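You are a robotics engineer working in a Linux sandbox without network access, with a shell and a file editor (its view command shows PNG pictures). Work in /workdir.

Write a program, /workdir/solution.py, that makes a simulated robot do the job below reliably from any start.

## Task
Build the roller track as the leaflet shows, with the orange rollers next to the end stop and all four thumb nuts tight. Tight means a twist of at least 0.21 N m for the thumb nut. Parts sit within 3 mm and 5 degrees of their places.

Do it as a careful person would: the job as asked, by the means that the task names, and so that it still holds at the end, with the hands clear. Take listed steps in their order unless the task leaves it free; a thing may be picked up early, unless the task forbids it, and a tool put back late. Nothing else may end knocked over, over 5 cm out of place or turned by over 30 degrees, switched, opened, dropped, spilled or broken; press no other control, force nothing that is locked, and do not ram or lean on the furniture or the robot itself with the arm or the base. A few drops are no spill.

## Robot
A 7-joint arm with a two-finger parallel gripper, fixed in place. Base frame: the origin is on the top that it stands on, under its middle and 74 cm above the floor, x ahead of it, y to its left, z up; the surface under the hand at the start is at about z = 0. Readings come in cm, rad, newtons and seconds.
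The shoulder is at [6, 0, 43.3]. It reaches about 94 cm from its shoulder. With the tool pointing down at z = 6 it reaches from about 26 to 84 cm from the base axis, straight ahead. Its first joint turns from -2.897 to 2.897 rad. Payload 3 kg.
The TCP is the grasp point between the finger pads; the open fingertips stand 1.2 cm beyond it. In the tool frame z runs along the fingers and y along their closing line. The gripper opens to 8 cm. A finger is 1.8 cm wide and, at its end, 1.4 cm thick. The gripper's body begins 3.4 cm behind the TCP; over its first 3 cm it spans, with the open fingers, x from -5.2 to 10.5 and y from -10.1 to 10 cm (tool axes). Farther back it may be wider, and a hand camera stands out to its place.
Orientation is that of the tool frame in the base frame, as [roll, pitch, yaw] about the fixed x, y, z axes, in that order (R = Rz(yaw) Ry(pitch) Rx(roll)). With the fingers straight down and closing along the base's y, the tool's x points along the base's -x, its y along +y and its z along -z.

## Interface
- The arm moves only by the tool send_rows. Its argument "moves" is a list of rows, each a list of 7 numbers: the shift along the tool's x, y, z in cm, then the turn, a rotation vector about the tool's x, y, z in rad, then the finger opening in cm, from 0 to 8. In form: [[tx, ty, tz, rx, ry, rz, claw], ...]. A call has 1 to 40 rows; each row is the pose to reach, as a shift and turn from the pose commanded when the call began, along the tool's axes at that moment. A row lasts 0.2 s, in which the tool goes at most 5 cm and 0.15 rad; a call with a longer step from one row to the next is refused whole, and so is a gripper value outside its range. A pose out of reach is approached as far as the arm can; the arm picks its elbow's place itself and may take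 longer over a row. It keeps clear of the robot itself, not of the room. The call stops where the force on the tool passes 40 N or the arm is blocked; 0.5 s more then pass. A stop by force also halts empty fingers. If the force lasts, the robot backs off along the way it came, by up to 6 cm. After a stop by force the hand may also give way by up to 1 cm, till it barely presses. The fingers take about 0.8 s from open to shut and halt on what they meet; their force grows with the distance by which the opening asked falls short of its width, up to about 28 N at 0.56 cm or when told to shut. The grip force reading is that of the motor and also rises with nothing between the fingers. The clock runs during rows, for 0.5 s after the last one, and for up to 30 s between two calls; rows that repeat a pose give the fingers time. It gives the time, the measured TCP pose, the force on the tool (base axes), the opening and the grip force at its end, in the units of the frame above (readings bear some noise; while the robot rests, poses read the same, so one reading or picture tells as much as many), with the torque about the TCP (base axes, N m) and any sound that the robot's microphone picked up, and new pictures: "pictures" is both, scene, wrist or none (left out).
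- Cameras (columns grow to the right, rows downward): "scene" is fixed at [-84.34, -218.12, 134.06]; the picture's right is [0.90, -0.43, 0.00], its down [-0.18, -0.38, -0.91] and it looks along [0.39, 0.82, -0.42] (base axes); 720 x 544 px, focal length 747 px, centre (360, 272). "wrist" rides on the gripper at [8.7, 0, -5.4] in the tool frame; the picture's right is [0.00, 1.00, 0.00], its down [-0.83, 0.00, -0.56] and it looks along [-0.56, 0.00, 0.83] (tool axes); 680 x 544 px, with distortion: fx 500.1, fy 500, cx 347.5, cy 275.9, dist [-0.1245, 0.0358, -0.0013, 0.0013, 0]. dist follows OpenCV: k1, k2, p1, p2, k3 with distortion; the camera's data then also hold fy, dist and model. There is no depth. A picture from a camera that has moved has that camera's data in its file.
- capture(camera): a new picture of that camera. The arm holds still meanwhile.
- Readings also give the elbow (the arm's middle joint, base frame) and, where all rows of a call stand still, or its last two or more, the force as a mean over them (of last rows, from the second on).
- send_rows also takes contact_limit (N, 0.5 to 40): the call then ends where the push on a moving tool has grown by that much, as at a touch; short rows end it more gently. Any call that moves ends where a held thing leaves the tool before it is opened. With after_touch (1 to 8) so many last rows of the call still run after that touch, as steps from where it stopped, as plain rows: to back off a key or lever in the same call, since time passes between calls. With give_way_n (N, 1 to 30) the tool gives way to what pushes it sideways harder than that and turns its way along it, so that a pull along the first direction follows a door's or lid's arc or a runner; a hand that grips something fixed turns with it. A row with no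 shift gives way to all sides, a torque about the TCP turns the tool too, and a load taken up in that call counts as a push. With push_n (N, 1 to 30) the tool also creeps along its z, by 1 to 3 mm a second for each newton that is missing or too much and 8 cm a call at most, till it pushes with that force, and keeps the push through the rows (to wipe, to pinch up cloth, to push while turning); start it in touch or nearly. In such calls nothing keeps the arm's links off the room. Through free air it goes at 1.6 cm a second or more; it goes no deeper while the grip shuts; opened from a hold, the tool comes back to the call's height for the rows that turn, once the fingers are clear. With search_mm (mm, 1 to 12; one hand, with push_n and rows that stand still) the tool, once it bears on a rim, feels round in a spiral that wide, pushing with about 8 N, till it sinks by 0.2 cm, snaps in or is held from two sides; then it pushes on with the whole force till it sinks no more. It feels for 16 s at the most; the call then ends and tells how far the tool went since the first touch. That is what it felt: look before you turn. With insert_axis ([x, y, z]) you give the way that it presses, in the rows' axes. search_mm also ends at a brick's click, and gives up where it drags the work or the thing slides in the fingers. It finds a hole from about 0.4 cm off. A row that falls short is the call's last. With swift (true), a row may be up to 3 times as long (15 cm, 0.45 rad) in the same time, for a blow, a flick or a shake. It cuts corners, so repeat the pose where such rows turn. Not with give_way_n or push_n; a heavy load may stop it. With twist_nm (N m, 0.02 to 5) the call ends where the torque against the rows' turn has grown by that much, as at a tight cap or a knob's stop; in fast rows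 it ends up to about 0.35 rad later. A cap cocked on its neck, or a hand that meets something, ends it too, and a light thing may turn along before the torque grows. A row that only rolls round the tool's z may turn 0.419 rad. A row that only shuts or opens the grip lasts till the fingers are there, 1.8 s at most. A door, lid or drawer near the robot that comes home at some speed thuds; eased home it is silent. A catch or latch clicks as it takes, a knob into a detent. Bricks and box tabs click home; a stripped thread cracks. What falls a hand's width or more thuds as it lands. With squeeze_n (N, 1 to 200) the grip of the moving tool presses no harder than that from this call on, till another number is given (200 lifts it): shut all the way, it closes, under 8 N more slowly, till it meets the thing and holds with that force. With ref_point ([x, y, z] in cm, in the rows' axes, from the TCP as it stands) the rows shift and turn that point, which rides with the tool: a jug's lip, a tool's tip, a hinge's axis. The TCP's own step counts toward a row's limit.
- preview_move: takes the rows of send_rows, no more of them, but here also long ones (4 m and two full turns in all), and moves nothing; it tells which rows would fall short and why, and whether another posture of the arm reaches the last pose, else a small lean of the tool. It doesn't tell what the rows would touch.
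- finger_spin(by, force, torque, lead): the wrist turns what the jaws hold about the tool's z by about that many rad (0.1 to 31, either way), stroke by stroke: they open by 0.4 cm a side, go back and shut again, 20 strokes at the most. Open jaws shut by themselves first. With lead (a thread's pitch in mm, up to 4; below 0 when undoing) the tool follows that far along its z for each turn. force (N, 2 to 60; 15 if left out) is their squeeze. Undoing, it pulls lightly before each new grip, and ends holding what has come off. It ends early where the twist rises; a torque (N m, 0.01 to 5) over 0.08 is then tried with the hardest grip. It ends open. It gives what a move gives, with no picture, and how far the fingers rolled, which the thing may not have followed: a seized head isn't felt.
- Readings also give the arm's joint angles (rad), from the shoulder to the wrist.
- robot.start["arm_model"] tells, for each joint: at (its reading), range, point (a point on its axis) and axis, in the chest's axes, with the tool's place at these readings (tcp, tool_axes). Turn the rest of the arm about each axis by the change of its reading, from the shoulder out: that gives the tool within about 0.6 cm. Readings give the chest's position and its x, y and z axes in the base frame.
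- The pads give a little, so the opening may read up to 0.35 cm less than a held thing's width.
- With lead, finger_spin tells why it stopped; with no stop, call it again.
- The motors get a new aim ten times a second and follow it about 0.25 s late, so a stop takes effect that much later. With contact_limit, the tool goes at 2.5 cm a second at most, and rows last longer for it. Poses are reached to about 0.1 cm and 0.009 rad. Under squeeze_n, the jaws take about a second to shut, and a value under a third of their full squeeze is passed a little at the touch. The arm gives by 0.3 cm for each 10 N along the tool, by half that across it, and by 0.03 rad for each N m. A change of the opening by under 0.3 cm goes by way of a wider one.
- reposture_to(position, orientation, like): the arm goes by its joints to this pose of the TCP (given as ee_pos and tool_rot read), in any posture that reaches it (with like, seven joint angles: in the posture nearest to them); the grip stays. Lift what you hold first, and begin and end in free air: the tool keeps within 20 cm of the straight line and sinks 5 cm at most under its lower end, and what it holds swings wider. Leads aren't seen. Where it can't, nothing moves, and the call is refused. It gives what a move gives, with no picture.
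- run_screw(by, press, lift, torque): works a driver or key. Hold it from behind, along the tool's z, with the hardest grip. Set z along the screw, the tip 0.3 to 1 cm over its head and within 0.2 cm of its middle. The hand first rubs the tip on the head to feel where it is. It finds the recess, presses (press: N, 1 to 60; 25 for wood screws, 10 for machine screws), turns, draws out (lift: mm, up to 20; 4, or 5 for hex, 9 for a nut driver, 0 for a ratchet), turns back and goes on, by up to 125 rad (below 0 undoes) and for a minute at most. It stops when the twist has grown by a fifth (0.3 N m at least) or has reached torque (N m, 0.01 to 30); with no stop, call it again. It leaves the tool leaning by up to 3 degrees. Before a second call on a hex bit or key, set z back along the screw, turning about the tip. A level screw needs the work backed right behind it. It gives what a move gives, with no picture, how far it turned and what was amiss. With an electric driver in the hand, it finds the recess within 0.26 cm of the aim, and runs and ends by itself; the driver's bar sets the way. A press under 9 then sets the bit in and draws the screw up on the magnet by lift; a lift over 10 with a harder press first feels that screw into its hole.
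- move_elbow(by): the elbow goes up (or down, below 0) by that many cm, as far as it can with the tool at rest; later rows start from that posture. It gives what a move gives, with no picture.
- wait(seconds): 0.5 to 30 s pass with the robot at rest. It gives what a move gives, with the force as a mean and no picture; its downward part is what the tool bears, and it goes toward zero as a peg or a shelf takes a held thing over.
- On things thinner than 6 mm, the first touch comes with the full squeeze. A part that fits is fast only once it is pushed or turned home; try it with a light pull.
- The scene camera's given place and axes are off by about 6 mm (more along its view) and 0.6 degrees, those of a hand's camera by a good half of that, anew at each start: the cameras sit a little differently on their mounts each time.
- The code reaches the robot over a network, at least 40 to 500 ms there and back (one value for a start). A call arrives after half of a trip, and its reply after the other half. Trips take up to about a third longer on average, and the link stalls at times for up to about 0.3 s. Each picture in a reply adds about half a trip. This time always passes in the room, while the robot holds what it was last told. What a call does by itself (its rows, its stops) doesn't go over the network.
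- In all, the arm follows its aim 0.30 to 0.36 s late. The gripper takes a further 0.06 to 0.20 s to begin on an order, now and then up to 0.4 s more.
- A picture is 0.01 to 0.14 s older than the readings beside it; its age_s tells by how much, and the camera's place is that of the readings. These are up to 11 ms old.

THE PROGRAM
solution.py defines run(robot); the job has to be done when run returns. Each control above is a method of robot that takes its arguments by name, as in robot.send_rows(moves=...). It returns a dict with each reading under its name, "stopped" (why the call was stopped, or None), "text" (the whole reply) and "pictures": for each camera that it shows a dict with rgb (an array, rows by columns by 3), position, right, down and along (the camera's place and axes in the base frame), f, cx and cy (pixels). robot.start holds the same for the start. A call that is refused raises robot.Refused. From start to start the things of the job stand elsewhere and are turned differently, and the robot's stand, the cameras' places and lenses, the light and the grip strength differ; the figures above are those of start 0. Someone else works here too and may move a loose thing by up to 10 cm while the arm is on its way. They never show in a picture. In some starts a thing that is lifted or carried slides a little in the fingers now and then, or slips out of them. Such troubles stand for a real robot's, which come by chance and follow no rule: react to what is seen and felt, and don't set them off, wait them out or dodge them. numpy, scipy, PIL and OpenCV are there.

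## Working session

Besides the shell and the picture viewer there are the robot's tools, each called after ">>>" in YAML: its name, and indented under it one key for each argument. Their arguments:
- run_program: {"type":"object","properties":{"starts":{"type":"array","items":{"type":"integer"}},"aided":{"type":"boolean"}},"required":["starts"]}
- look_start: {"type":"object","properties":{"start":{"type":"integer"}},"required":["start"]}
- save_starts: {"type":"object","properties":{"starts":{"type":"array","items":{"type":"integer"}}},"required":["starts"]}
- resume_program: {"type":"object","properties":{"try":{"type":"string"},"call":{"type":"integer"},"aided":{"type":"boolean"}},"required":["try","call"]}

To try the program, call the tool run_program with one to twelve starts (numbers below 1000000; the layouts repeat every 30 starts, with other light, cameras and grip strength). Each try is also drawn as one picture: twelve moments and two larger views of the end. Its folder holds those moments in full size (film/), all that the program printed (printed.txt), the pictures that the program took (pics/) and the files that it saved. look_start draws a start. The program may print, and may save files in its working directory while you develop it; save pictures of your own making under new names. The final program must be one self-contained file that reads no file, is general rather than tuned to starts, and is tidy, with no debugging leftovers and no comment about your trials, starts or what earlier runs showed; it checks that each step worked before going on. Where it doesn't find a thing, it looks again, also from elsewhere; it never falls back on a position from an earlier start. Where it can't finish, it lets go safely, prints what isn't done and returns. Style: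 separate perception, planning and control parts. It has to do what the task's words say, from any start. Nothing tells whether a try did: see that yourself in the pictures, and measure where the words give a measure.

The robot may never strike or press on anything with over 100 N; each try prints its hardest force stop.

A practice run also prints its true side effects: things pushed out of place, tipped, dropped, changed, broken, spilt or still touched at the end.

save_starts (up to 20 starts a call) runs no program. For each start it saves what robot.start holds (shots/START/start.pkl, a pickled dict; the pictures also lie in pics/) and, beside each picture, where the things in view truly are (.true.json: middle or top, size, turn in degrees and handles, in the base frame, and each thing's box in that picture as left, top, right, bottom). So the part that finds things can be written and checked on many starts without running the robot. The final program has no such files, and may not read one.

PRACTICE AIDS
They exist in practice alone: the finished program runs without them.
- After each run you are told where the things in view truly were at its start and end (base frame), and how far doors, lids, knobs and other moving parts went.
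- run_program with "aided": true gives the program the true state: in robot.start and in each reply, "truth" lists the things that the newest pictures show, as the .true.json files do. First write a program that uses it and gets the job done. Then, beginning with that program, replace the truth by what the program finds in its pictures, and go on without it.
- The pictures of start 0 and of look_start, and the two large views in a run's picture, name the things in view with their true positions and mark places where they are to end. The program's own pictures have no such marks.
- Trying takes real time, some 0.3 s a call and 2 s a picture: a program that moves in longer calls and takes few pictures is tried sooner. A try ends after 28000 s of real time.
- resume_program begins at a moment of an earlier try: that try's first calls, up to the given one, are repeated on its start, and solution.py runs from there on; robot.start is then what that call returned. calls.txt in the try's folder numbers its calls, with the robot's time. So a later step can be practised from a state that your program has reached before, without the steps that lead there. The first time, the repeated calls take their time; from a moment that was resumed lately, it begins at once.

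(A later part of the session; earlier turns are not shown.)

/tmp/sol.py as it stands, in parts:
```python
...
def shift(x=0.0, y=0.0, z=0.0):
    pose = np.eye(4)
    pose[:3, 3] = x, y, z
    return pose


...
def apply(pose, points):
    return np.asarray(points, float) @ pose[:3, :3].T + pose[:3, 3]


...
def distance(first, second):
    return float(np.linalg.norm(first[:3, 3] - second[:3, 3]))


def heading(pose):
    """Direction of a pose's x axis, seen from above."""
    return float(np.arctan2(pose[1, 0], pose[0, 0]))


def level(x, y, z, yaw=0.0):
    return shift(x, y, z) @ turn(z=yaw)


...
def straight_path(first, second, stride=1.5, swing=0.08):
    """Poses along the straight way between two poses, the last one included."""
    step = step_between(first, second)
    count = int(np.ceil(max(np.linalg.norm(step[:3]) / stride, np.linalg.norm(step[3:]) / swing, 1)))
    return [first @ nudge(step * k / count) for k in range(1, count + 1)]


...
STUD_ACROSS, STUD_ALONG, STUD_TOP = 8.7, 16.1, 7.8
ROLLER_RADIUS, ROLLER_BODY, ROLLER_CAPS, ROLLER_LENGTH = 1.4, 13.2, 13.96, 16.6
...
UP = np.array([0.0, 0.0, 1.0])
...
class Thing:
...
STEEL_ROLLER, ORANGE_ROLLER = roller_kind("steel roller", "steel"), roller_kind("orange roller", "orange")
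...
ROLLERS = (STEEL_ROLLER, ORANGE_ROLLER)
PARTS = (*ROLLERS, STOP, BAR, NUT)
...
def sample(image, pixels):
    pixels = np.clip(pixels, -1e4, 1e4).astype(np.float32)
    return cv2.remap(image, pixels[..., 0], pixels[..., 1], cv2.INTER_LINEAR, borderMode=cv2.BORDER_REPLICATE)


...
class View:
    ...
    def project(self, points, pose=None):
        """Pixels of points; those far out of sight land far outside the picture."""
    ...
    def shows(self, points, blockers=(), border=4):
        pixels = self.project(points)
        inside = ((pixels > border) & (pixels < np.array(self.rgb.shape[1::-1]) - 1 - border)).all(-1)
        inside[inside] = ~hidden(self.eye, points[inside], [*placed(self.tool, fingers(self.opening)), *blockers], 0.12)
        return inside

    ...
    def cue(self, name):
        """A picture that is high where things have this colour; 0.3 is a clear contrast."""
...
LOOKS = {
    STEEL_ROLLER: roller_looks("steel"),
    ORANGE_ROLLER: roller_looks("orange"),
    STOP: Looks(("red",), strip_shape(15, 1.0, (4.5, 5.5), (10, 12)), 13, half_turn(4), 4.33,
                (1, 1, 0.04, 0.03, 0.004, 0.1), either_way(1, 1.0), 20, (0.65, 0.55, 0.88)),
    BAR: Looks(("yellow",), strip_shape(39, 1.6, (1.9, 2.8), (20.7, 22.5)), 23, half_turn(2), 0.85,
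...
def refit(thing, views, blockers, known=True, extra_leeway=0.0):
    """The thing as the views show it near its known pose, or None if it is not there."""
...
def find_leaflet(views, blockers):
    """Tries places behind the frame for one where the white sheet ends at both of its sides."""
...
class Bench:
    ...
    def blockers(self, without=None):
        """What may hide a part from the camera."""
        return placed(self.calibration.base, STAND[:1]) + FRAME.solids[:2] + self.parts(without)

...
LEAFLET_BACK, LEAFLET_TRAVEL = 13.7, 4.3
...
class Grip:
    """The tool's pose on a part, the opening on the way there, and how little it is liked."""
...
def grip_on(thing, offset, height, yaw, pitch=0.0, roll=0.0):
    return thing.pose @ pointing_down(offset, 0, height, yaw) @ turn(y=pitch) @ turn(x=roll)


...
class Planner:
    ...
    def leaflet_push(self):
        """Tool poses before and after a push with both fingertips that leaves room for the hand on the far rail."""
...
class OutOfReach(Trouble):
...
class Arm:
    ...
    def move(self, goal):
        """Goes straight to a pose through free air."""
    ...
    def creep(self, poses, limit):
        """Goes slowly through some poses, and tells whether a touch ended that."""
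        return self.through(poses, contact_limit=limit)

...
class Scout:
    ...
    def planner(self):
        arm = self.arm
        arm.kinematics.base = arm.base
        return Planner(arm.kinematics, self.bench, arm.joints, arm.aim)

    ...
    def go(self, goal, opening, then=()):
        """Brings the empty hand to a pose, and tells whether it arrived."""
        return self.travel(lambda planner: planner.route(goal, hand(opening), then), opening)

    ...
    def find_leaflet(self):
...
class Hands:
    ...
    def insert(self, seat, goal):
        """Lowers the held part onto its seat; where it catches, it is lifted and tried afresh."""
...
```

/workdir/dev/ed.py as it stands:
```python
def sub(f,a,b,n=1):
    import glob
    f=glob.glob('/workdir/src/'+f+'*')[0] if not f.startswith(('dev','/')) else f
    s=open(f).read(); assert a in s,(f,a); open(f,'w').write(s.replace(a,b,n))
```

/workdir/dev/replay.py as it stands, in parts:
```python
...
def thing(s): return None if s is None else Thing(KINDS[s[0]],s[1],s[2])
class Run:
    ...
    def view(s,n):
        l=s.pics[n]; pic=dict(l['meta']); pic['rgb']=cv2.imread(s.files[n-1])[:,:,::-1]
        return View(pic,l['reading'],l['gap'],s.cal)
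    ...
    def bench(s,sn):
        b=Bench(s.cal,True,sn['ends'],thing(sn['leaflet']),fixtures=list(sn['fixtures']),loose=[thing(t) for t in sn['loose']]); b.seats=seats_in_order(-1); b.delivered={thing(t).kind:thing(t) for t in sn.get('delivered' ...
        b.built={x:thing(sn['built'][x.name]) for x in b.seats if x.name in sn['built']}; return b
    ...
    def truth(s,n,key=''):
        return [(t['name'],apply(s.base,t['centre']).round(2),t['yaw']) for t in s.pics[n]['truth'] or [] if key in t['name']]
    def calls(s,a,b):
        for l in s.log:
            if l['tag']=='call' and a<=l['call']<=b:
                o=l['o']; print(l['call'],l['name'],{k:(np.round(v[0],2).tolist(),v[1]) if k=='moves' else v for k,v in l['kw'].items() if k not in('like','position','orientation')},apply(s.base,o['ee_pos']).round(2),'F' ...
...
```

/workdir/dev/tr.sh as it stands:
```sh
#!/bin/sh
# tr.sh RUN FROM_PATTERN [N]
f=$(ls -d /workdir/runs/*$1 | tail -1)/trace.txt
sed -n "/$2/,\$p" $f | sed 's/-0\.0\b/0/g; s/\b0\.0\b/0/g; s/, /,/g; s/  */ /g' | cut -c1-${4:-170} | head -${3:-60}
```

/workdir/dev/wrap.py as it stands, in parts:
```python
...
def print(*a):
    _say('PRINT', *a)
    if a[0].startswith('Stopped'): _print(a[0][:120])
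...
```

View /tmp/o.png

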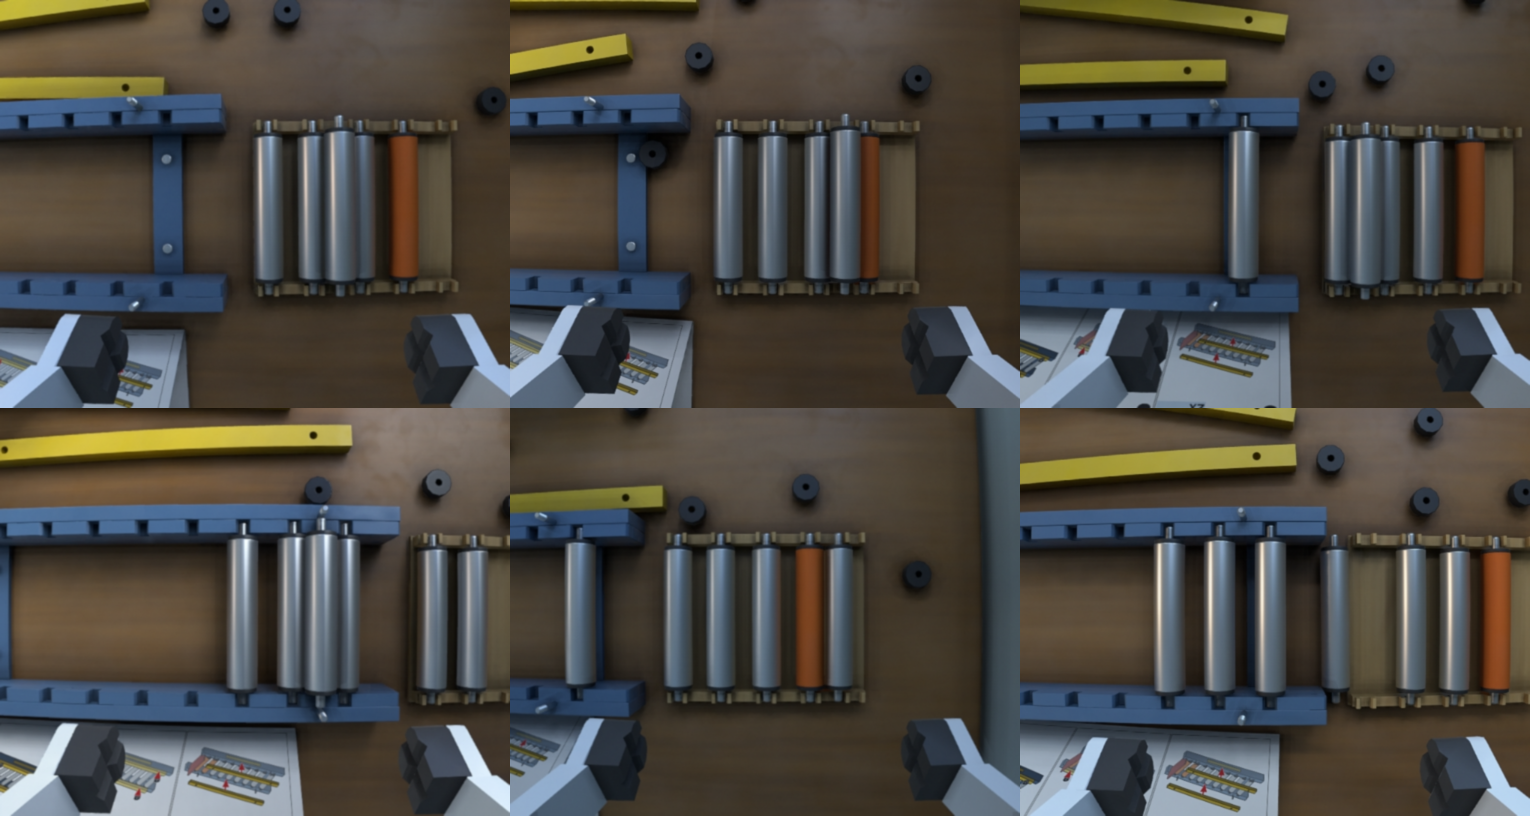

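```bash
cd /workdir; sed -n '/^class Router/,$p' src/35_route.py
```

```text
class Router:
    """Plans moves of the tool, with the solids that ride on it, among obstacles."""

    def __init__(self, kinematics, space, solids, out_of_reach):
        self.kinematics, self.space, self.solids, self.out_of_reach = kinematics, space, solids, out_of_reach

    def shuns(self, poses):
        """Whether one of the poses is close to one that the arm has failed to reach."""
        return any(is_small(step_between(pose, other), 2.5, 0.1) for pose in poses for other in self.out_of_reach)

    def clear(self, start, corners, margin):
        return self.space.room(along(start, corners), self.solids).min() >= margin

    def can_leave(self, start, corners):
        """Whether a way out keeps clear or, from a place that is too tight already, gets no tighter."""
        return self.clear(start, corners, min(TIGHT, self.space.room([start], self.solids)[0] - 0.02))

    def arm_clear(self, postures):
        """Whether the forearm and the wrist, taken as a row of balls, keep clear."""
        points = self.kinematics.forward(postures[::2])[1]
        balls = [shift(*(share * elbow + (1 - share) * wrist))
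                 for elbow, wrist in points[:, [3, 5]] for share in (0.0, 0.25, 0.5)]
        return self.space.room(balls, [box(NOTHING, (14, 14, 14), 7.0)]).min() > 0

    def follow(self, joints, start, corners):
        """The posture after straight moves through some corners, or None if the arm cannot make them."""
        if not corners:
            return joints
        postures = None if self.shuns(corners) else self.kinematics.follow(joints, along(start, corners, 2.5))
        return postures[-1] if postures is not None and self.arm_clear(postures) else None

    def routes(self, joints, start, goal, then=()):
        """Routes to the goal that leave the arm able to go on through the corners in then, the best first."""
        postures = self.kinematics.postures(goal, joints)
        postures = [posture for posture in postures if self.follow(posture, goal, then) is not None]
        if not postures or self.shuns([goal]) or self.space.room([goal], self.solids)[0] < TIGHT:
            return
        plain = self._plain(joints, start, goal, then)
        if plain and (self.kinematics.is_tidy(plain.joints) or np.abs(plain.joints - joints).max() < 0.3):
            yield plain
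            plain = None
        leaving = list(itertools.islice(self._ways_out(joints, start), 2))
        yield from filter(None, (self._steered(leaving, posture, goal) for posture in postures[:4]))
        if plain:
            yield plain

    def route(self, *ends):
        return next(self.routes(*ends), None)

    def _ways(self, start, goal, margin):
        """Lists of corners: up, across, and down again; each way is taken as low as it can be."""
        if self.clear(start, [goal], margin if distance(start, goal) > 2 else TIGHT):
            yield [goal]
        step = step_between(start, goal)
        angle = np.linalg.norm(step[3:])
        half_turns = [start @ turn(*step[3:] / 2) @ turn(z=extra) for extra in (0, np.pi)[:1 + (abs(step[5]) > 0.4)]]
        middle = (start[:3, 3] + goal[:3, 3]) / 2
        for via_x, via in itertools.product((middle[0], 0.0), half_turns):
            for height in max(start[2, 3], goal[2, 3]) + np.array([0, 1, 2, 3.5, 5, 7, 10, 14, 20, 28]):
                first, last = (raised(pose, height - pose[2, 3]) for pose in (start, goal))
                across = [shift(*([via_x, middle[1], height] - via[:3, 3])) @ via, last]
                if via_x == middle[0] and via is half_turns[0] and angle < 2.8:
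                    across = [last]
                if not (self.can_leave(start, [first]) and self.clear(last, [goal], TIGHT)):
                    break
                if self.clear(first, across, margin):
                    yield [first, *across, goal]
                    break

    def _plain(self, joints, start, goal, then):
        """A route of straight moves, on which the arm picks its postures itself."""
        for corners in self._ways(start, goal, ROOMY):
            end = self.follow(joints, start, corners)
            if end is not None and self.follow(end, goal, then) is not None:
                return Route([Leg(corner) for corner in corners], end)
        return None

    def _ways_out(self, joints, pose):
        """Short ways from a pose into free air, each with the posture after it."""
        for rise, share in ((0, 0), (2, 0), (4, 0), (7, 0), (3, 0.3), (7, 0.3), (12, 0), (12, 0.4), (7, 0.8), (20, 0.4)):
            last = shift(-share * pose[0, 3], -0.3 * share * pose[1, 3], rise) @ pose
            corners = [raised(pose, 3), last] if share else [last]
            if self.space.room([last], self.solids)[0] > WIDE and self.can_leave(pose, corners):
                end = self.follow(joints, pose, corners)
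                if end is not None:
                    yield corners, end

    def _steered(self, leaving, posture, goal):
        """A route on which the arm leaves by one of some ways and, swinging in free air, goes over to a posture."""
        arriving = itertools.islice(self._ways_out(posture, goal), 2)
        for (out, first), (back, last) in zip(itertools.cycle(leaving), arriving):
            for corners in self._ways(out[-1], back[-1], WIDE):
                swings = self._swings(first, along(out[-1], corners, 2.5)[::-3][::-1], last)
                if swings:
                    return Route([*map(Leg, out), *swings, *map(Leg, [*back[:-1], goal])], posture)
        return None

    def _swings(self, first, poses, last):
        """The fewest swings from one posture to another that stop at some of the poses on the way, or None."""
        postures, arrived = self.kinematics.solve(np.array(poses), np.linspace(first, last, len(poses) + 1)[1:], 20)
        usable = arrived & (self.kinematics.slack(postures) > 0.04)
        stops = [Leg(pose, posture) for pose, posture in itertools.compress(zip(poses, postures), usable)
                 if not self.shuns([pose])]
        legs = [Leg(None, first)]
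        while legs[-1].pose is not poses[-1]:
            reached = next((k for k in reversed(range(len(stops))) if self._can_swing(legs[-1].posture, stops[k].posture)), None)
            if reached is None:
                return None
            legs.append(stops[reached])
            stops = stops[reached + 1:]
        return legs[1:]

    def _can_swing(self, first, last):
        swing = np.linspace(first, last, 4 + int(14 * np.abs(last - first).max()))
        tools = self.kinematics.forward(swing)[0]
        return is_direct(tools) and self.space.room(tools, self.solids).min() > 0.7 * WIDE and self.arm_clear(swing)
```

```bash
cd /workdir; sh dev/tr.sh 026_start61 'ADVANCE guide bar on the far' 14 170 | grep -v "steer\|swing off"; grep "add guide" runs/026_start61/trace.txt | head -3 | cut -c1-100; echo; sh dev/tr.sh 026_start79 'ADVANCE guide bar on the far' 40 170 | grep -v "steer\|swing off\|PRINT"
```

```text
[ 787 c434] ADVANCE guide bar on the far rail
[ 799 c439] creep True left [1.18,-0.03,-0.03] F [0.7,0.5,1.2] T [-0.02,0.01,-0.01]
[ 804 c442] leaflet leaflet [12.89,5.61,0] y-0.00 s1.00
[ 804 c442] ADVANCE guide bar on the far rail
[ 804 c442] !! _advance Trouble the hand cannot get at any guide bar
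[ 804 c442] PRINT Trouble with the guide bar on the far rail: the hand cannot get at any guide bar.
[ 804 c442] let go at [6.2,0.02,38.32]
[ 804 c442] GIVE UP guide bar on the far rail
[ 804 c442] PRINT gave up guide bar on the far rail
[ 804 c442] ADVANCE guide bar on the near rail
[ 804 c442] take guide b [-23.21,-4.76,0.74] y1.43 s0.98 grip [11.5,0,-0.7,0,0,0] 4.2 -> guide bar on the near rail
[ 822 c447] again True p115 d [-0.03,-0.02,0.06,0,0] s1.00 err [0.04,0.02,0.02]
[  94 c44]   add guide b [-12.24, 1.22, 0.86] y1.56 s0.99 
[  94 c44]   add guide b [-23.21, -4.76, 0.74] y1.43 s0.98 
[ 868 c469]   add guide b [-8.7, 0.0, 5.9] y1.57 s1.00  err [0.03, 0.11, 0.12]

[ 928 c551] ADVANCE guide bar on the far rail
[ 941 c556] creep False left [0.06,0.05,-0.12] F [-0.1,1.0,1.6] T [-0.07,-0.02,-0.02]
[ 948 c561] leaflet leaflet [13.72,-0.39,0] y0.00 s1.00
[ 948 c561] ADVANCE guide bar on the far rail
[ 948 c561] take guide b [-22.39,-1.82,0.83] y-1.52 s0.96 grip [-13.0,0,-1.25,0,-0.11,-3.14] 4.2 -> guide bar on the far rail
[ 956 c565] again True p137 d [0,0.04,0.05,0,0] s1.00 err [0.04,-0.03,0.18]
[ 961 c568] creep False left [0.05,0.02,-0.07] F [1.0,-0.6,0.1] T [-0.03,-0.04,-0.02]
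[ 963 c569] grip True 2.14 26.2 [-23.08,11.13,2.2]
[ 967 c573] held p138 d [0.007,-0.014,-0.414,0.031] err [-0.04,-0.03,0.07]
[ 970 c575] DROP
[ 975 c576] !! move Slipped the guide bar slipped out of the fingers
[ 975 c576] let go at [-4.65,-0.75,11.36]
[ 978 c578] search ['guide bar'] [-4.26,-0.7,17.31]
[ 987 c585] add guide b [-11.66,-1.14,2.65] y-1.55 s0.79 tilt [0.01,-0.11] err [-0.17,0.06,0.15]
[1012 c591] INSPECT []
[1012 c591] ADVANCE guide bar on the far rail
[1012 c591] !! _advance Trouble the hand cannot get at any guide bar
[1012 c591] let go at [13.86,15.08,17.15]
[1012 c591] GIVE UP guide bar on the far rail
[1012 c591] ADVANCE guide bar on the near rail
[1012 c591] !! _advance Trouble the hand cannot get at any guide bar
[1012 c591] let go at [13.86,15.08,17.15]
[1012 c591] GIVE UP guide bar on the near rail
```

```bash
cd /workdir; python - <<'E'
import sys; sys.path.insert(0,'dev')
from replay import *
R=Run('026_start61'); R.calls(436,440)
print([l['o']['text'][:300] for l in R.log if l['tag']=='call' and l['call']==439])
for d in sorted(glob.glob('runs/02[4-6]*')):
    L=open(d+'/trace.txt').read().split('\n'); i=[k for k,l in enumerate(L) if 'leaflet leaflet' in l]
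    if len(i)>2:
        c=[l for l in L[i[2]-6:i[2]] if 'creep' in l]
        print(d[-11:],L[i[1]].split('leaflet leaflet')[1][:24],'->',L[i[2]].split('leaflet leaflet')[1][:24],c[-1][13:75] if c else '')
E
```

```text
436 reposture_to {} [11.83  5.37  9.99] F [0.2, -0.4, 1.0] T [-0.01, -0.02, -0.02] gap 1.46 None
437 send_rows {'moves': ([0.68, 0.02, 1.86, 0.0, -0.0, 0.0, 1.5], 2)} [11.79  5.35  8.04] F [0.3, 0.1, 0.4] T [0.01, 0.02, -0.02] gap 1.46 None
438 send_rows {'moves': ([0.0, 0.0, 0.0, 0.0, 0.0, 0.0, 8.0], 1)} [11.8   5.35  8.03] F [0.2, -0.6, -0.4] T [-0.05, 0.01, -0.01] gap 8.0 None
439 send_rows {'moves': ([-4.79, 0.04, 1.76, 0.0, -0.0, -0.0, 8.0], 21), 'contact_limit': 15.0} [15.72  5.43  8.05] F [0.7, 0.5, 1.2] T [-0.02, 0.01, -0.01] gap 8.0 stopped in row 19: the force on the tool changed by as much as was asked; the commanded pose now lies on the row's line, as far along as the tool got
440 send_rows {'moves': ([3.68, -0.03, -1.31, 0.0, -0.0, -0.0, 8.0], 3)} [11.77  5.46  8.  ] F [-0.4, -0.2, -0.5] T [-0.02, 0.04, 0.02] gap 8.0 None
["t: 799.4\nee_pos: [55.75, 29.83, 8.17]\ntool_rot: [3.14, 0.349, 3.14]\nforce: [0.7, 0.5, 1.2]\ntorque: [-0.02, 0.01, -0.01]\nfinger_gap: 8.0\nfinger_force: 0.0\njoint angles: [0.995, 0.803, -0.314, 2.152, 0.567, -0.042, 0.232]\nelbow: [22.91, 22.31, 59.22]\njoints allow a turn about the tool's z of: [2.443, "]
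/024_start0  [10.58, 5.08, 0.0] y-0. ->  [13.83, 5.08, 0.0] y0.0  creep False left [-0.0, 0.02, -0.04] F [-0.5, -0.2, 0.3] T [0
024_start10  [11.27, -2.26, 0.0] y-0 ->  [13.87, -2.39, 0.0] y0.  creep False left [-0.03, 0.06, -0.15] F [-1.0, 0.2, 3.6] T [-
024_start11  [11.71, -0.09, 0.0] y0. ->  [13.8, 0.01, 0.0] y0.00  creep False left [0.06, -0.04, -0.02] F [-2.2, 0.6, 2.5] T [-
024_start14  [12.85, 1.7, 0.0] y-0.0 ->  [13.85, 1.59, 0.0] y0.0  creep False left [0.05, -0.1, -0.09] F [-0.1, -0.5, 1.3] T [0
024_start15  [10.76, 0.26, 0.0] y-0. ->  [13.74, 0.08, 0.0] y0.0  creep False left [0.07, 0.0, -0.03] F [-0.2, 0.1, -0.4] T [-0
024_start17  [12.57, 0.45, 0.0] y0.0 ->  [13.73, 0.73, 0.0] y-0.  creep False left [0.13, -0.11, -0.04] F [-1.9, -0.3, 2.5] T [
/024_start2  [12.88, -2.1, 0.0] y0.0 ->  [13.68, -1.96, 0.0] y0.  creep False left [0.09, -0.06, -0.12] F [-1.7, -0.2, 3.2] T [
024_start21  [12.14, 0.43, 0.0] y-0. ->  [14.1, 0.33, 0.0] y-0.0  creep False left [-0.13, 0.22, 0.22] F [-1.8, -1.1, 2.1] T [0
024_start24  [12.77, -4.3, 0.0] y0.0 ->  [13.67, -4.02, 0.0] y0.  creep False left [-0.01, 0.02, -0.16] F [-1.2, -0.4, 3.3] T [
/024_start5  [11.72, 1.9, 0.0] y0.02 ->  [13.88, 2.18, 0.0] y-0.  creep False left [0.06, -0.07, -0.0] F [0.7, 0.6, 0.3] T [-0.
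/024_start7  [11.4, 2.23, 0.0] y-0.0 ->  [13.82, 1.98, 0.0] y-0.  creep False left [0.05, 0.04, -0.04] F [-1.1, -0.1, 1.4] T [0
025_start31  [10.48, 5.32, 0.0] y0.0 ->  [13.83, 5.5, 0.0] y0.00 creep False left [0.02, 0.0, 0.0] F [-2.0, 0.2, 3.7] T [0.12, 
025_start32  [12.94, -2.04, 0.0] y0. ->  [13.88, -1.89, 0.0] y-0  creep False left [0.04, 0.02, -0.04] F [-1.4, 0.0, 1.8] T [0.
025_start37  [11.41, 2.2, 0.0] y-0.0 ->  [13.75, 1.97, 0.0] y-0.  creep False left [0.01, 0.01, -0.19] F [-2.8, 1.0, 5.3] T [0.
025_start38  [12.36, 1.66, 0.0] y0.0 ->  [13.87, 1.81, 0.0] y-0.  creep False left [-0.01, 0.08, -0.02] F [-0.5, -0.4, 2.6] T [
025_start40  [11.27, -2.29, 0.0] y-0 ->  [13.94, -2.37, 0.0] y0.  creep False left [-0.02, -0.05, -0.02] F [0.4, 1.1, 1.4] T [-
025_start41  [11.65, -0.07, 0.0] y0. ->  [13.64, -0.05, 0.0] y0. creep False left [0.15, -0.02, -0.15] F [-1.1, 1.0, 1.5] T [0.
025_start44  [12.86, 1.59, 0.0] y-0. ->  [13.78, 1.55, 0.0] y0.0  creep False left [0.05, -0.05, -0.03] F [0.0, 0.9, 2.2] T [-0
025_start45  [10.79, 0.27, 0.0] y-0. ->  [13.68, 0.2, 0.0] y-0.0 creep False left [0.16, -0.06, -0.14] F [-2.5, 0.4, 3.5] T [-0
025_start47  [12.53, 0.57, 0.0] y0.0 ->  [14.12, 0.6, 0.0] y-0.0  creep False left [-0.18, 0.11, 0.03] F [-1.6, -0.3, 2.8] T [-
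025_start51  [12.11, 0.43, 0.0] y-0. ->  [13.63, 0.38, 0.0] y-0. creep False left [0.24, 0.09, -0.07] F [-1.6, -0.5, 2.5] T [0.
025_start54  [12.8, -4.22, 0.0] y0.0 ->  [13.72, -4.07, 0.0] y0.  creep False left [0.08, 0.05, -0.15] F [-3.2, 0.9, 5.3] T [0.
026_start61  [10.41, 5.4, 0.0] y0.02 ->  [12.89, 5.61, 0.0] y-0.  creep True left [1.18, -0.03, -0.03] F [0.7, 0.5, 1.2] T [-0.
026_start62  [12.89, -2.11, 0.0] y0. ->  [13.84, -1.97, 0.0] y0.  creep False left [-0.0, -0.06, -0.03] F [-1.7, -0.3, 1.4] T [
026_start64  [9.94, -3.28, 0.0] y0.0 ->  [13.82, -3.39, 0.0] y0.  creep False left [0.06, -0.02, -0.06] F [-1.6, -1.4, 1.7] T [
026_start65  [11.75, 1.9, 0.0] y0.02 ->  [13.81, 2.11, 0.0] y0.0  creep False left [0.1, 0.08, 0.12] F [-1.5, 1.0, 3.2] T [0.19
026_start66  [11.48, -6.43, 0.0] y0. ->  [13.9, -6.12, 0.0] y0.0  creep False left [0.03, -0.12, 0.06] F [-1.9, 0.0, 2.5] T [0.
026_start67  [11.42, 2.22, 0.0] y-0. ->  [13.63, 2.09, 0.0] y-0.  creep False left [0.21, -0.26, -0.14] F [0.4, -0.2, -1.0] T [
026_start69  [10.13, 1.62, 0.0] y0.0 ->  [13.83, 1.78, 0.0] y-0.  creep False left [0.03, 0.01, -0.06] F [-1.8, -0.1, 2.7] T [0
026_start72  [11.09, -6.64, 0.0] y-0 ->  [13.88, -6.71, 0.0] y0.  creep False left [-0.02, -0.04, -0.06] F [-0.9, 0.7, 0.0] T [
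026_start73  [10.97, 2.8, 0.0] y-0.0 ->  [13.89, 2.5, 0.0] y-0.0   creep False left [-0.1, 0.11, -0.11] F [-2.5, -0.1, 2.0] T [
026_start76  [12.3, -2.37, 0.0] y-0. ->  [13.86, -2.3, 0.0] y-0.  creep False left [0.02, 0.03, -0.1] F [-1.4, 1.4, 2.8] T [0.0
026_start78  [10.92, -1.76, 0.0] y-0 ->  [13.92, -1.91, 0.0] y-0  creep False left [-0.03, 0.05, -0.0] F [-0.4, 0.1, 0.2] T [0.
026_start79  [12.1, -0.43, 0.0] y-0. ->  [13.72, -0.39, 0.0] y0.  creep False left [0.06, 0.05, -0.12] F [-0.1, 1.0, 1.6] T [-0
```

```bash
cd /workdir; cp -r src /tmp/src_026; cat > /tmp/e3.py <<'E'
import sys; sys.path.insert(0,'/workdir/dev')
from ed import sub
# leaflet
sub('60','''        push = self.scout.planner().leaflet_push()
        if push and not self.scout.go(push[0], 8.0, push[1:]):
            raise OutOfReach(push[0])
        self.bench.leaflet_pushed = True
        if push:
            self.arm.creep(straight_path(*push, 0.25), 15.0)
            self.arm.move(push[0])
            self.scout.find_leaflet()
''','''        for limit in (15.0, 20.0, 25.0):
            push = self.scout.planner().leaflet_push()
            if push is None:
                break
            if not self.scout.go(push[0], 8.0, push[1:]):
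                raise OutOfReach(push[0])
            stopped = self.arm.creep(straight_path(*push, 0.25), limit)
            self.arm.move(push[0])
            self.scout.find_leaflet()
            if not stopped:
                break
        self.bench.leaflet_pushed = True
''')
sub('40','''        if leaflet.place[0] - STUD_ALONG * skew > LEAFLET_BACK - 0.4:
            return None''','''        leeway = self.bench.leaflet_home[0] + LEAFLET_TRAVEL - leaflet.place[0]
        if leaflet.place[0] - STUD_ALONG * skew > LEAFLET_BACK - 0.4 or leeway < 0.5:
            return None''')
sub('40','0.5, LEAFLET_TRAVEL)','0.5, leeway)')
sub('28','''    leaflet_pushed: bool = False
''','''    leaflet_home: np.ndarray = None
    leaflet_pushed: bool = False
''')
sub('55','''        self.find_leaflet()
        for kind in PARTS:''','''        self.find_leaflet()
        self.bench.leaflet_home = self.bench.leaflet.place
        for kind in PARTS:''')
# rollers
sub('40','''    """Beside a close neighbour the opening is narrow, and the hand a little higher and aside."""
    return [Grip(grip_on(roller, 0, max(height, 1.6 + 2.5 * abs(roll) - roller.place[2]), yaw, roll=roll) @ shift(y=aside),
                 opening, 3 * abs(roll) + height + 0.1 * (opening < 4))
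            for yaw in (np.pi, 0) for roll in (0, -0.12, 0.12, -0.25, 0.25, -0.4, 0.4) for height in (0.1, 0.35)
''','''    """Beside a close neighbour the opening is narrow, and the hand higher, aside or aslant."""
    return [Grip(grip_on(roller, 0, 0, yaw, roll=roll) @ shift(0, aside, -height), opening,
                 3 * abs(roll) + height + 2 * (height > 0.8) + 0.1 * (opening < 4))
            for yaw in (np.pi, 0) for roll in (0, -0.12, 0.12, -0.25, 0.25, -0.4, 0.4, -0.55, 0.55)
            for height in (0.1, 0.35, 0.7, 1.0, 1.25)
''')
sub('25','''def find_held(kind''','''def find_on_rollers(kind, rollers, views, blockers):
    """The rollers of a kind that lie in the hollow between two others."""
    found = []
    for first, second in itertools.combinations(rollers, 2):
        half_gap = distance(first.pose, second.pose) / 2
        if half_gap < 1.8 * ROLLER_RADIUS:
            place = (first.place + second.place) / 2 + UP * np.sqrt(4 * ROLLER_RADIUS ** 2 - half_gap ** 2)
            found.append(refit(Thing(kind, level(*place, heading(first.pose))), views, blockers))
    return [thing for thing in found if thing]


def find_held(kind''')
E
python /tmp/e3.py; cat > /tmp/r1.py <<'E'
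import sys; sys.path.insert(0,'/workdir/dev')
from replay import *
import sol
LOOKS[STEEL_ROLLER].__dict__['support']=LOOKS[ORANGE_ROLLER].__dict__['support']=(.52,.0,.72)
for s in (62,73,69,72,64,78,65,66):
    R=Run('026_start%d'%s)
    for sn in [x for x in R.snaps if x['tag']=='search' and x['t']>100 and len(x['built'])<9][:4]:
        n=sn['pics']+1; b=R.bench(sn); views=[R.view(k) for k in range(n,n+3)]
        T=[p for k in range(n,n+3) for a,p,_ in R.truth(k,'roller')]
        F=find_on_rollers(STEEL_ROLLER,[t for t in [*b.loose,*b.built.values()] if t.kind in ROLLERS],views,b.blockers())
        print(s,n,[('%.2f'%t.support,'TRUE' if min(np.linalg.norm(t.place-p) for p in T)<.5 else '') for t in F if t.support>0])
E
python /tmp/r1.py | sed "s/[(),']//g"
```

```text
62 20 [0.38  0.32 ]
62 25 [0.44  0.74 TRUE]
62 48 [0.78 TRUE 0.45  0.39 ]
62 56 [0.81  0.37  0.40 ]
73 26 [0.47  0.49  0.94 TRUE]
73 36 [0.37 ]
73 49 [0.39  0.90 TRUE 0.40 ]
73 88 [0.39  0.44  0.62 ]
69 22 [0.54  0.55  0.57  0.62 ]
69 27 [0.31  0.29 ]
69 37 [0.70  0.33 ]
69 80 []
72 20 [0.37  0.41 ]
72 25 [0.47  0.35  0.44 ]
72 35 [0.48  0.47  0.41 ]
72 48 [0.45 ]
64 20 [0.47  0.45  0.50 ]
64 24 [0.54  0.51  0.55 ]
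64 29 [0.48  0.56  0.64  0.57 ]
64 39 [0.47  0.48  0.42 ]
78 30 [0.30 ]
78 37 []
78 44 [0.25 ]
78 54 [0.36  0.33  0.35 ]
65 20 [0.46  0.28 ]
65 25 [0.42  0.50  0.43 ]
65 35 [0.32 ]
65 42 [0.39 ]
66 20 [0.37  0.39 ]
66 30 [0.44  0.44  0.43 ]
66 63 []
66 80 [0.41  0.40  0.35 ]
```

```bash
cd /workdir; cat > /tmp/r1.py <<'E'
import sys; sys.path.insert(0,'/workdir/dev')
from replay import *
import sol
LOOKS[STEEL_ROLLER].__dict__['support']=LOOKS[ORANGE_ROLLER].__dict__['support']=(.52,.0,.72)
def shade(thing,views,cue='steel'):
    points = apply(thing.pose, [[x, 0, 0] for x in np.linspace(-5, 5, 11)])
    s=np.concatenate([sample(view.cue(cue), view.project(points)[None])[0, view.shows(points)] for view in views])
    return np.percentile(s,25) if len(s) else np.nan
for s in (62,73,69,72,64,78,65,66):
    R=Run('026_start%d'%s)
    for sn in [x for x in R.snaps if x['tag']=='search' and x['t']>100 and len(x['built'])<9][:7 if s==72 else 4]:
        n=sn['pics']+1; b=R.bench(sn); views=[R.view(k) for k in range(n,n+3)]
        T=[p for k in range(n,n+3) for a,p,_ in R.truth(k,'roller')]
        K=[t for t in [*b.loose,*b.built.values()] if t.kind in ROLLERS]; ref=np.nanmedian([shade(t,views) for t in K if t.kind is STEEL_ROLLER])
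        F=find_on_rollers(STEEL_ROLLER,K,views,b.blockers())
        print(s,n,' | '.join('%.2f %.2f%s'%(t.support,shade(t,views)-ref,' TRUE%s'%min(((t.place-p).round(1) for p in T),key=np.linalg.norm) if min(np.linalg.norm(t.place-p) for p in T)<1.2 else '') for t in F if t.support>0))
E
python /tmp/r1.py 2>&1 | grep -v Warn
```

```text
  K=[t for t in [*b.loose,*b.built.values()] if t.kind in ROLLERS]; ref=np.nanmedian([shade(t,views) for t in K if t.kind is STEEL_ROLLER])
62 20 0.38 -1.92 | 0.32 -1.99
62 25 0.44 -1.52 | 0.74 0.01 TRUE[0.1 0.3 0.3]
62 48 0.78 -0.13 TRUE[0.1 0.4 0.2] | 0.45 -2.13 | 0.39 -1.64
62 56 0.81 0.11 TRUE[ 0.1 -0.5  0.2] | 0.37 -1.76 | 0.40 -1.83
73 26 0.47 -1.52 | 0.49 -1.67 | 0.94 -0.02 TRUE[0.  0.  0.1]
73 36 0.37 -1.65
73 49 0.39 -1.63 | 0.90 -0.03 TRUE[0.  0.  0.1] | 0.40 -1.78
73 88 0.39 -1.25 | 0.44 -0.93 | 0.62 nan
69 22 0.54 -1.32 | 0.55 -1.38 | 0.57 -1.45 | 0.62 -1.59
69 27 0.31 -1.33 | 0.29 -1.58
69 37 0.70 -0.05 TRUE[0.1 0.5 0.4] | 0.33 -1.29
69 80 
72 20 0.37 -0.56 | 0.41 -0.89
72 25 0.47 -0.94 | 0.35 -1.73 | 0.44 -1.81
72 35 0.48 -1.25 | 0.47 -1.37 | 0.41 -1.39
72 48 0.45 -1.67
72 56 0.42 -0.87 | 0.39 -0.92
72 69 0.41 -0.68 | 0.84 -0.01 TRUE[ 0.  -0.   0.1] | 0.32 -1.95
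72 76 0.45 -1.78 | 0.82 0.09 TRUE[ 0.1 -0.   0.1] | 0.36 -1.14
64 20 0.47 -1.80 | 0.45 -1.41 | 0.50 -1.63
64 24 0.54 -1.37 | 0.51 -1.26 | 0.55 -1.61
64 29 0.48 -1.36 | 0.56 -1.39 | 0.64 -1.40 | 0.57 -1.33
64 39 0.47 -1.35 | 0.48 -1.39 | 0.42 -1.51
78 30 0.30 -1.64
78 37 
78 44 0.25 -1.55
78 54 0.36 -1.34 | 0.33 -1.71 | 0.35 -1.21
65 20 0.46 -0.39 | 0.28 -0.72
65 25 0.42 -1.26 | 0.50 -1.47 | 0.43 -1.26
65 35 0.32 -0.78
65 42 0.39 -1.57
66 20 0.37 -0.56 | 0.39 -0.88
66 30 0.44 -1.11 | 0.44 -1.22 | 0.43 -1.20
66 63 
66 80 0.41 -1.03 | 0.40 -1.02 | 0.35 -1.31
```

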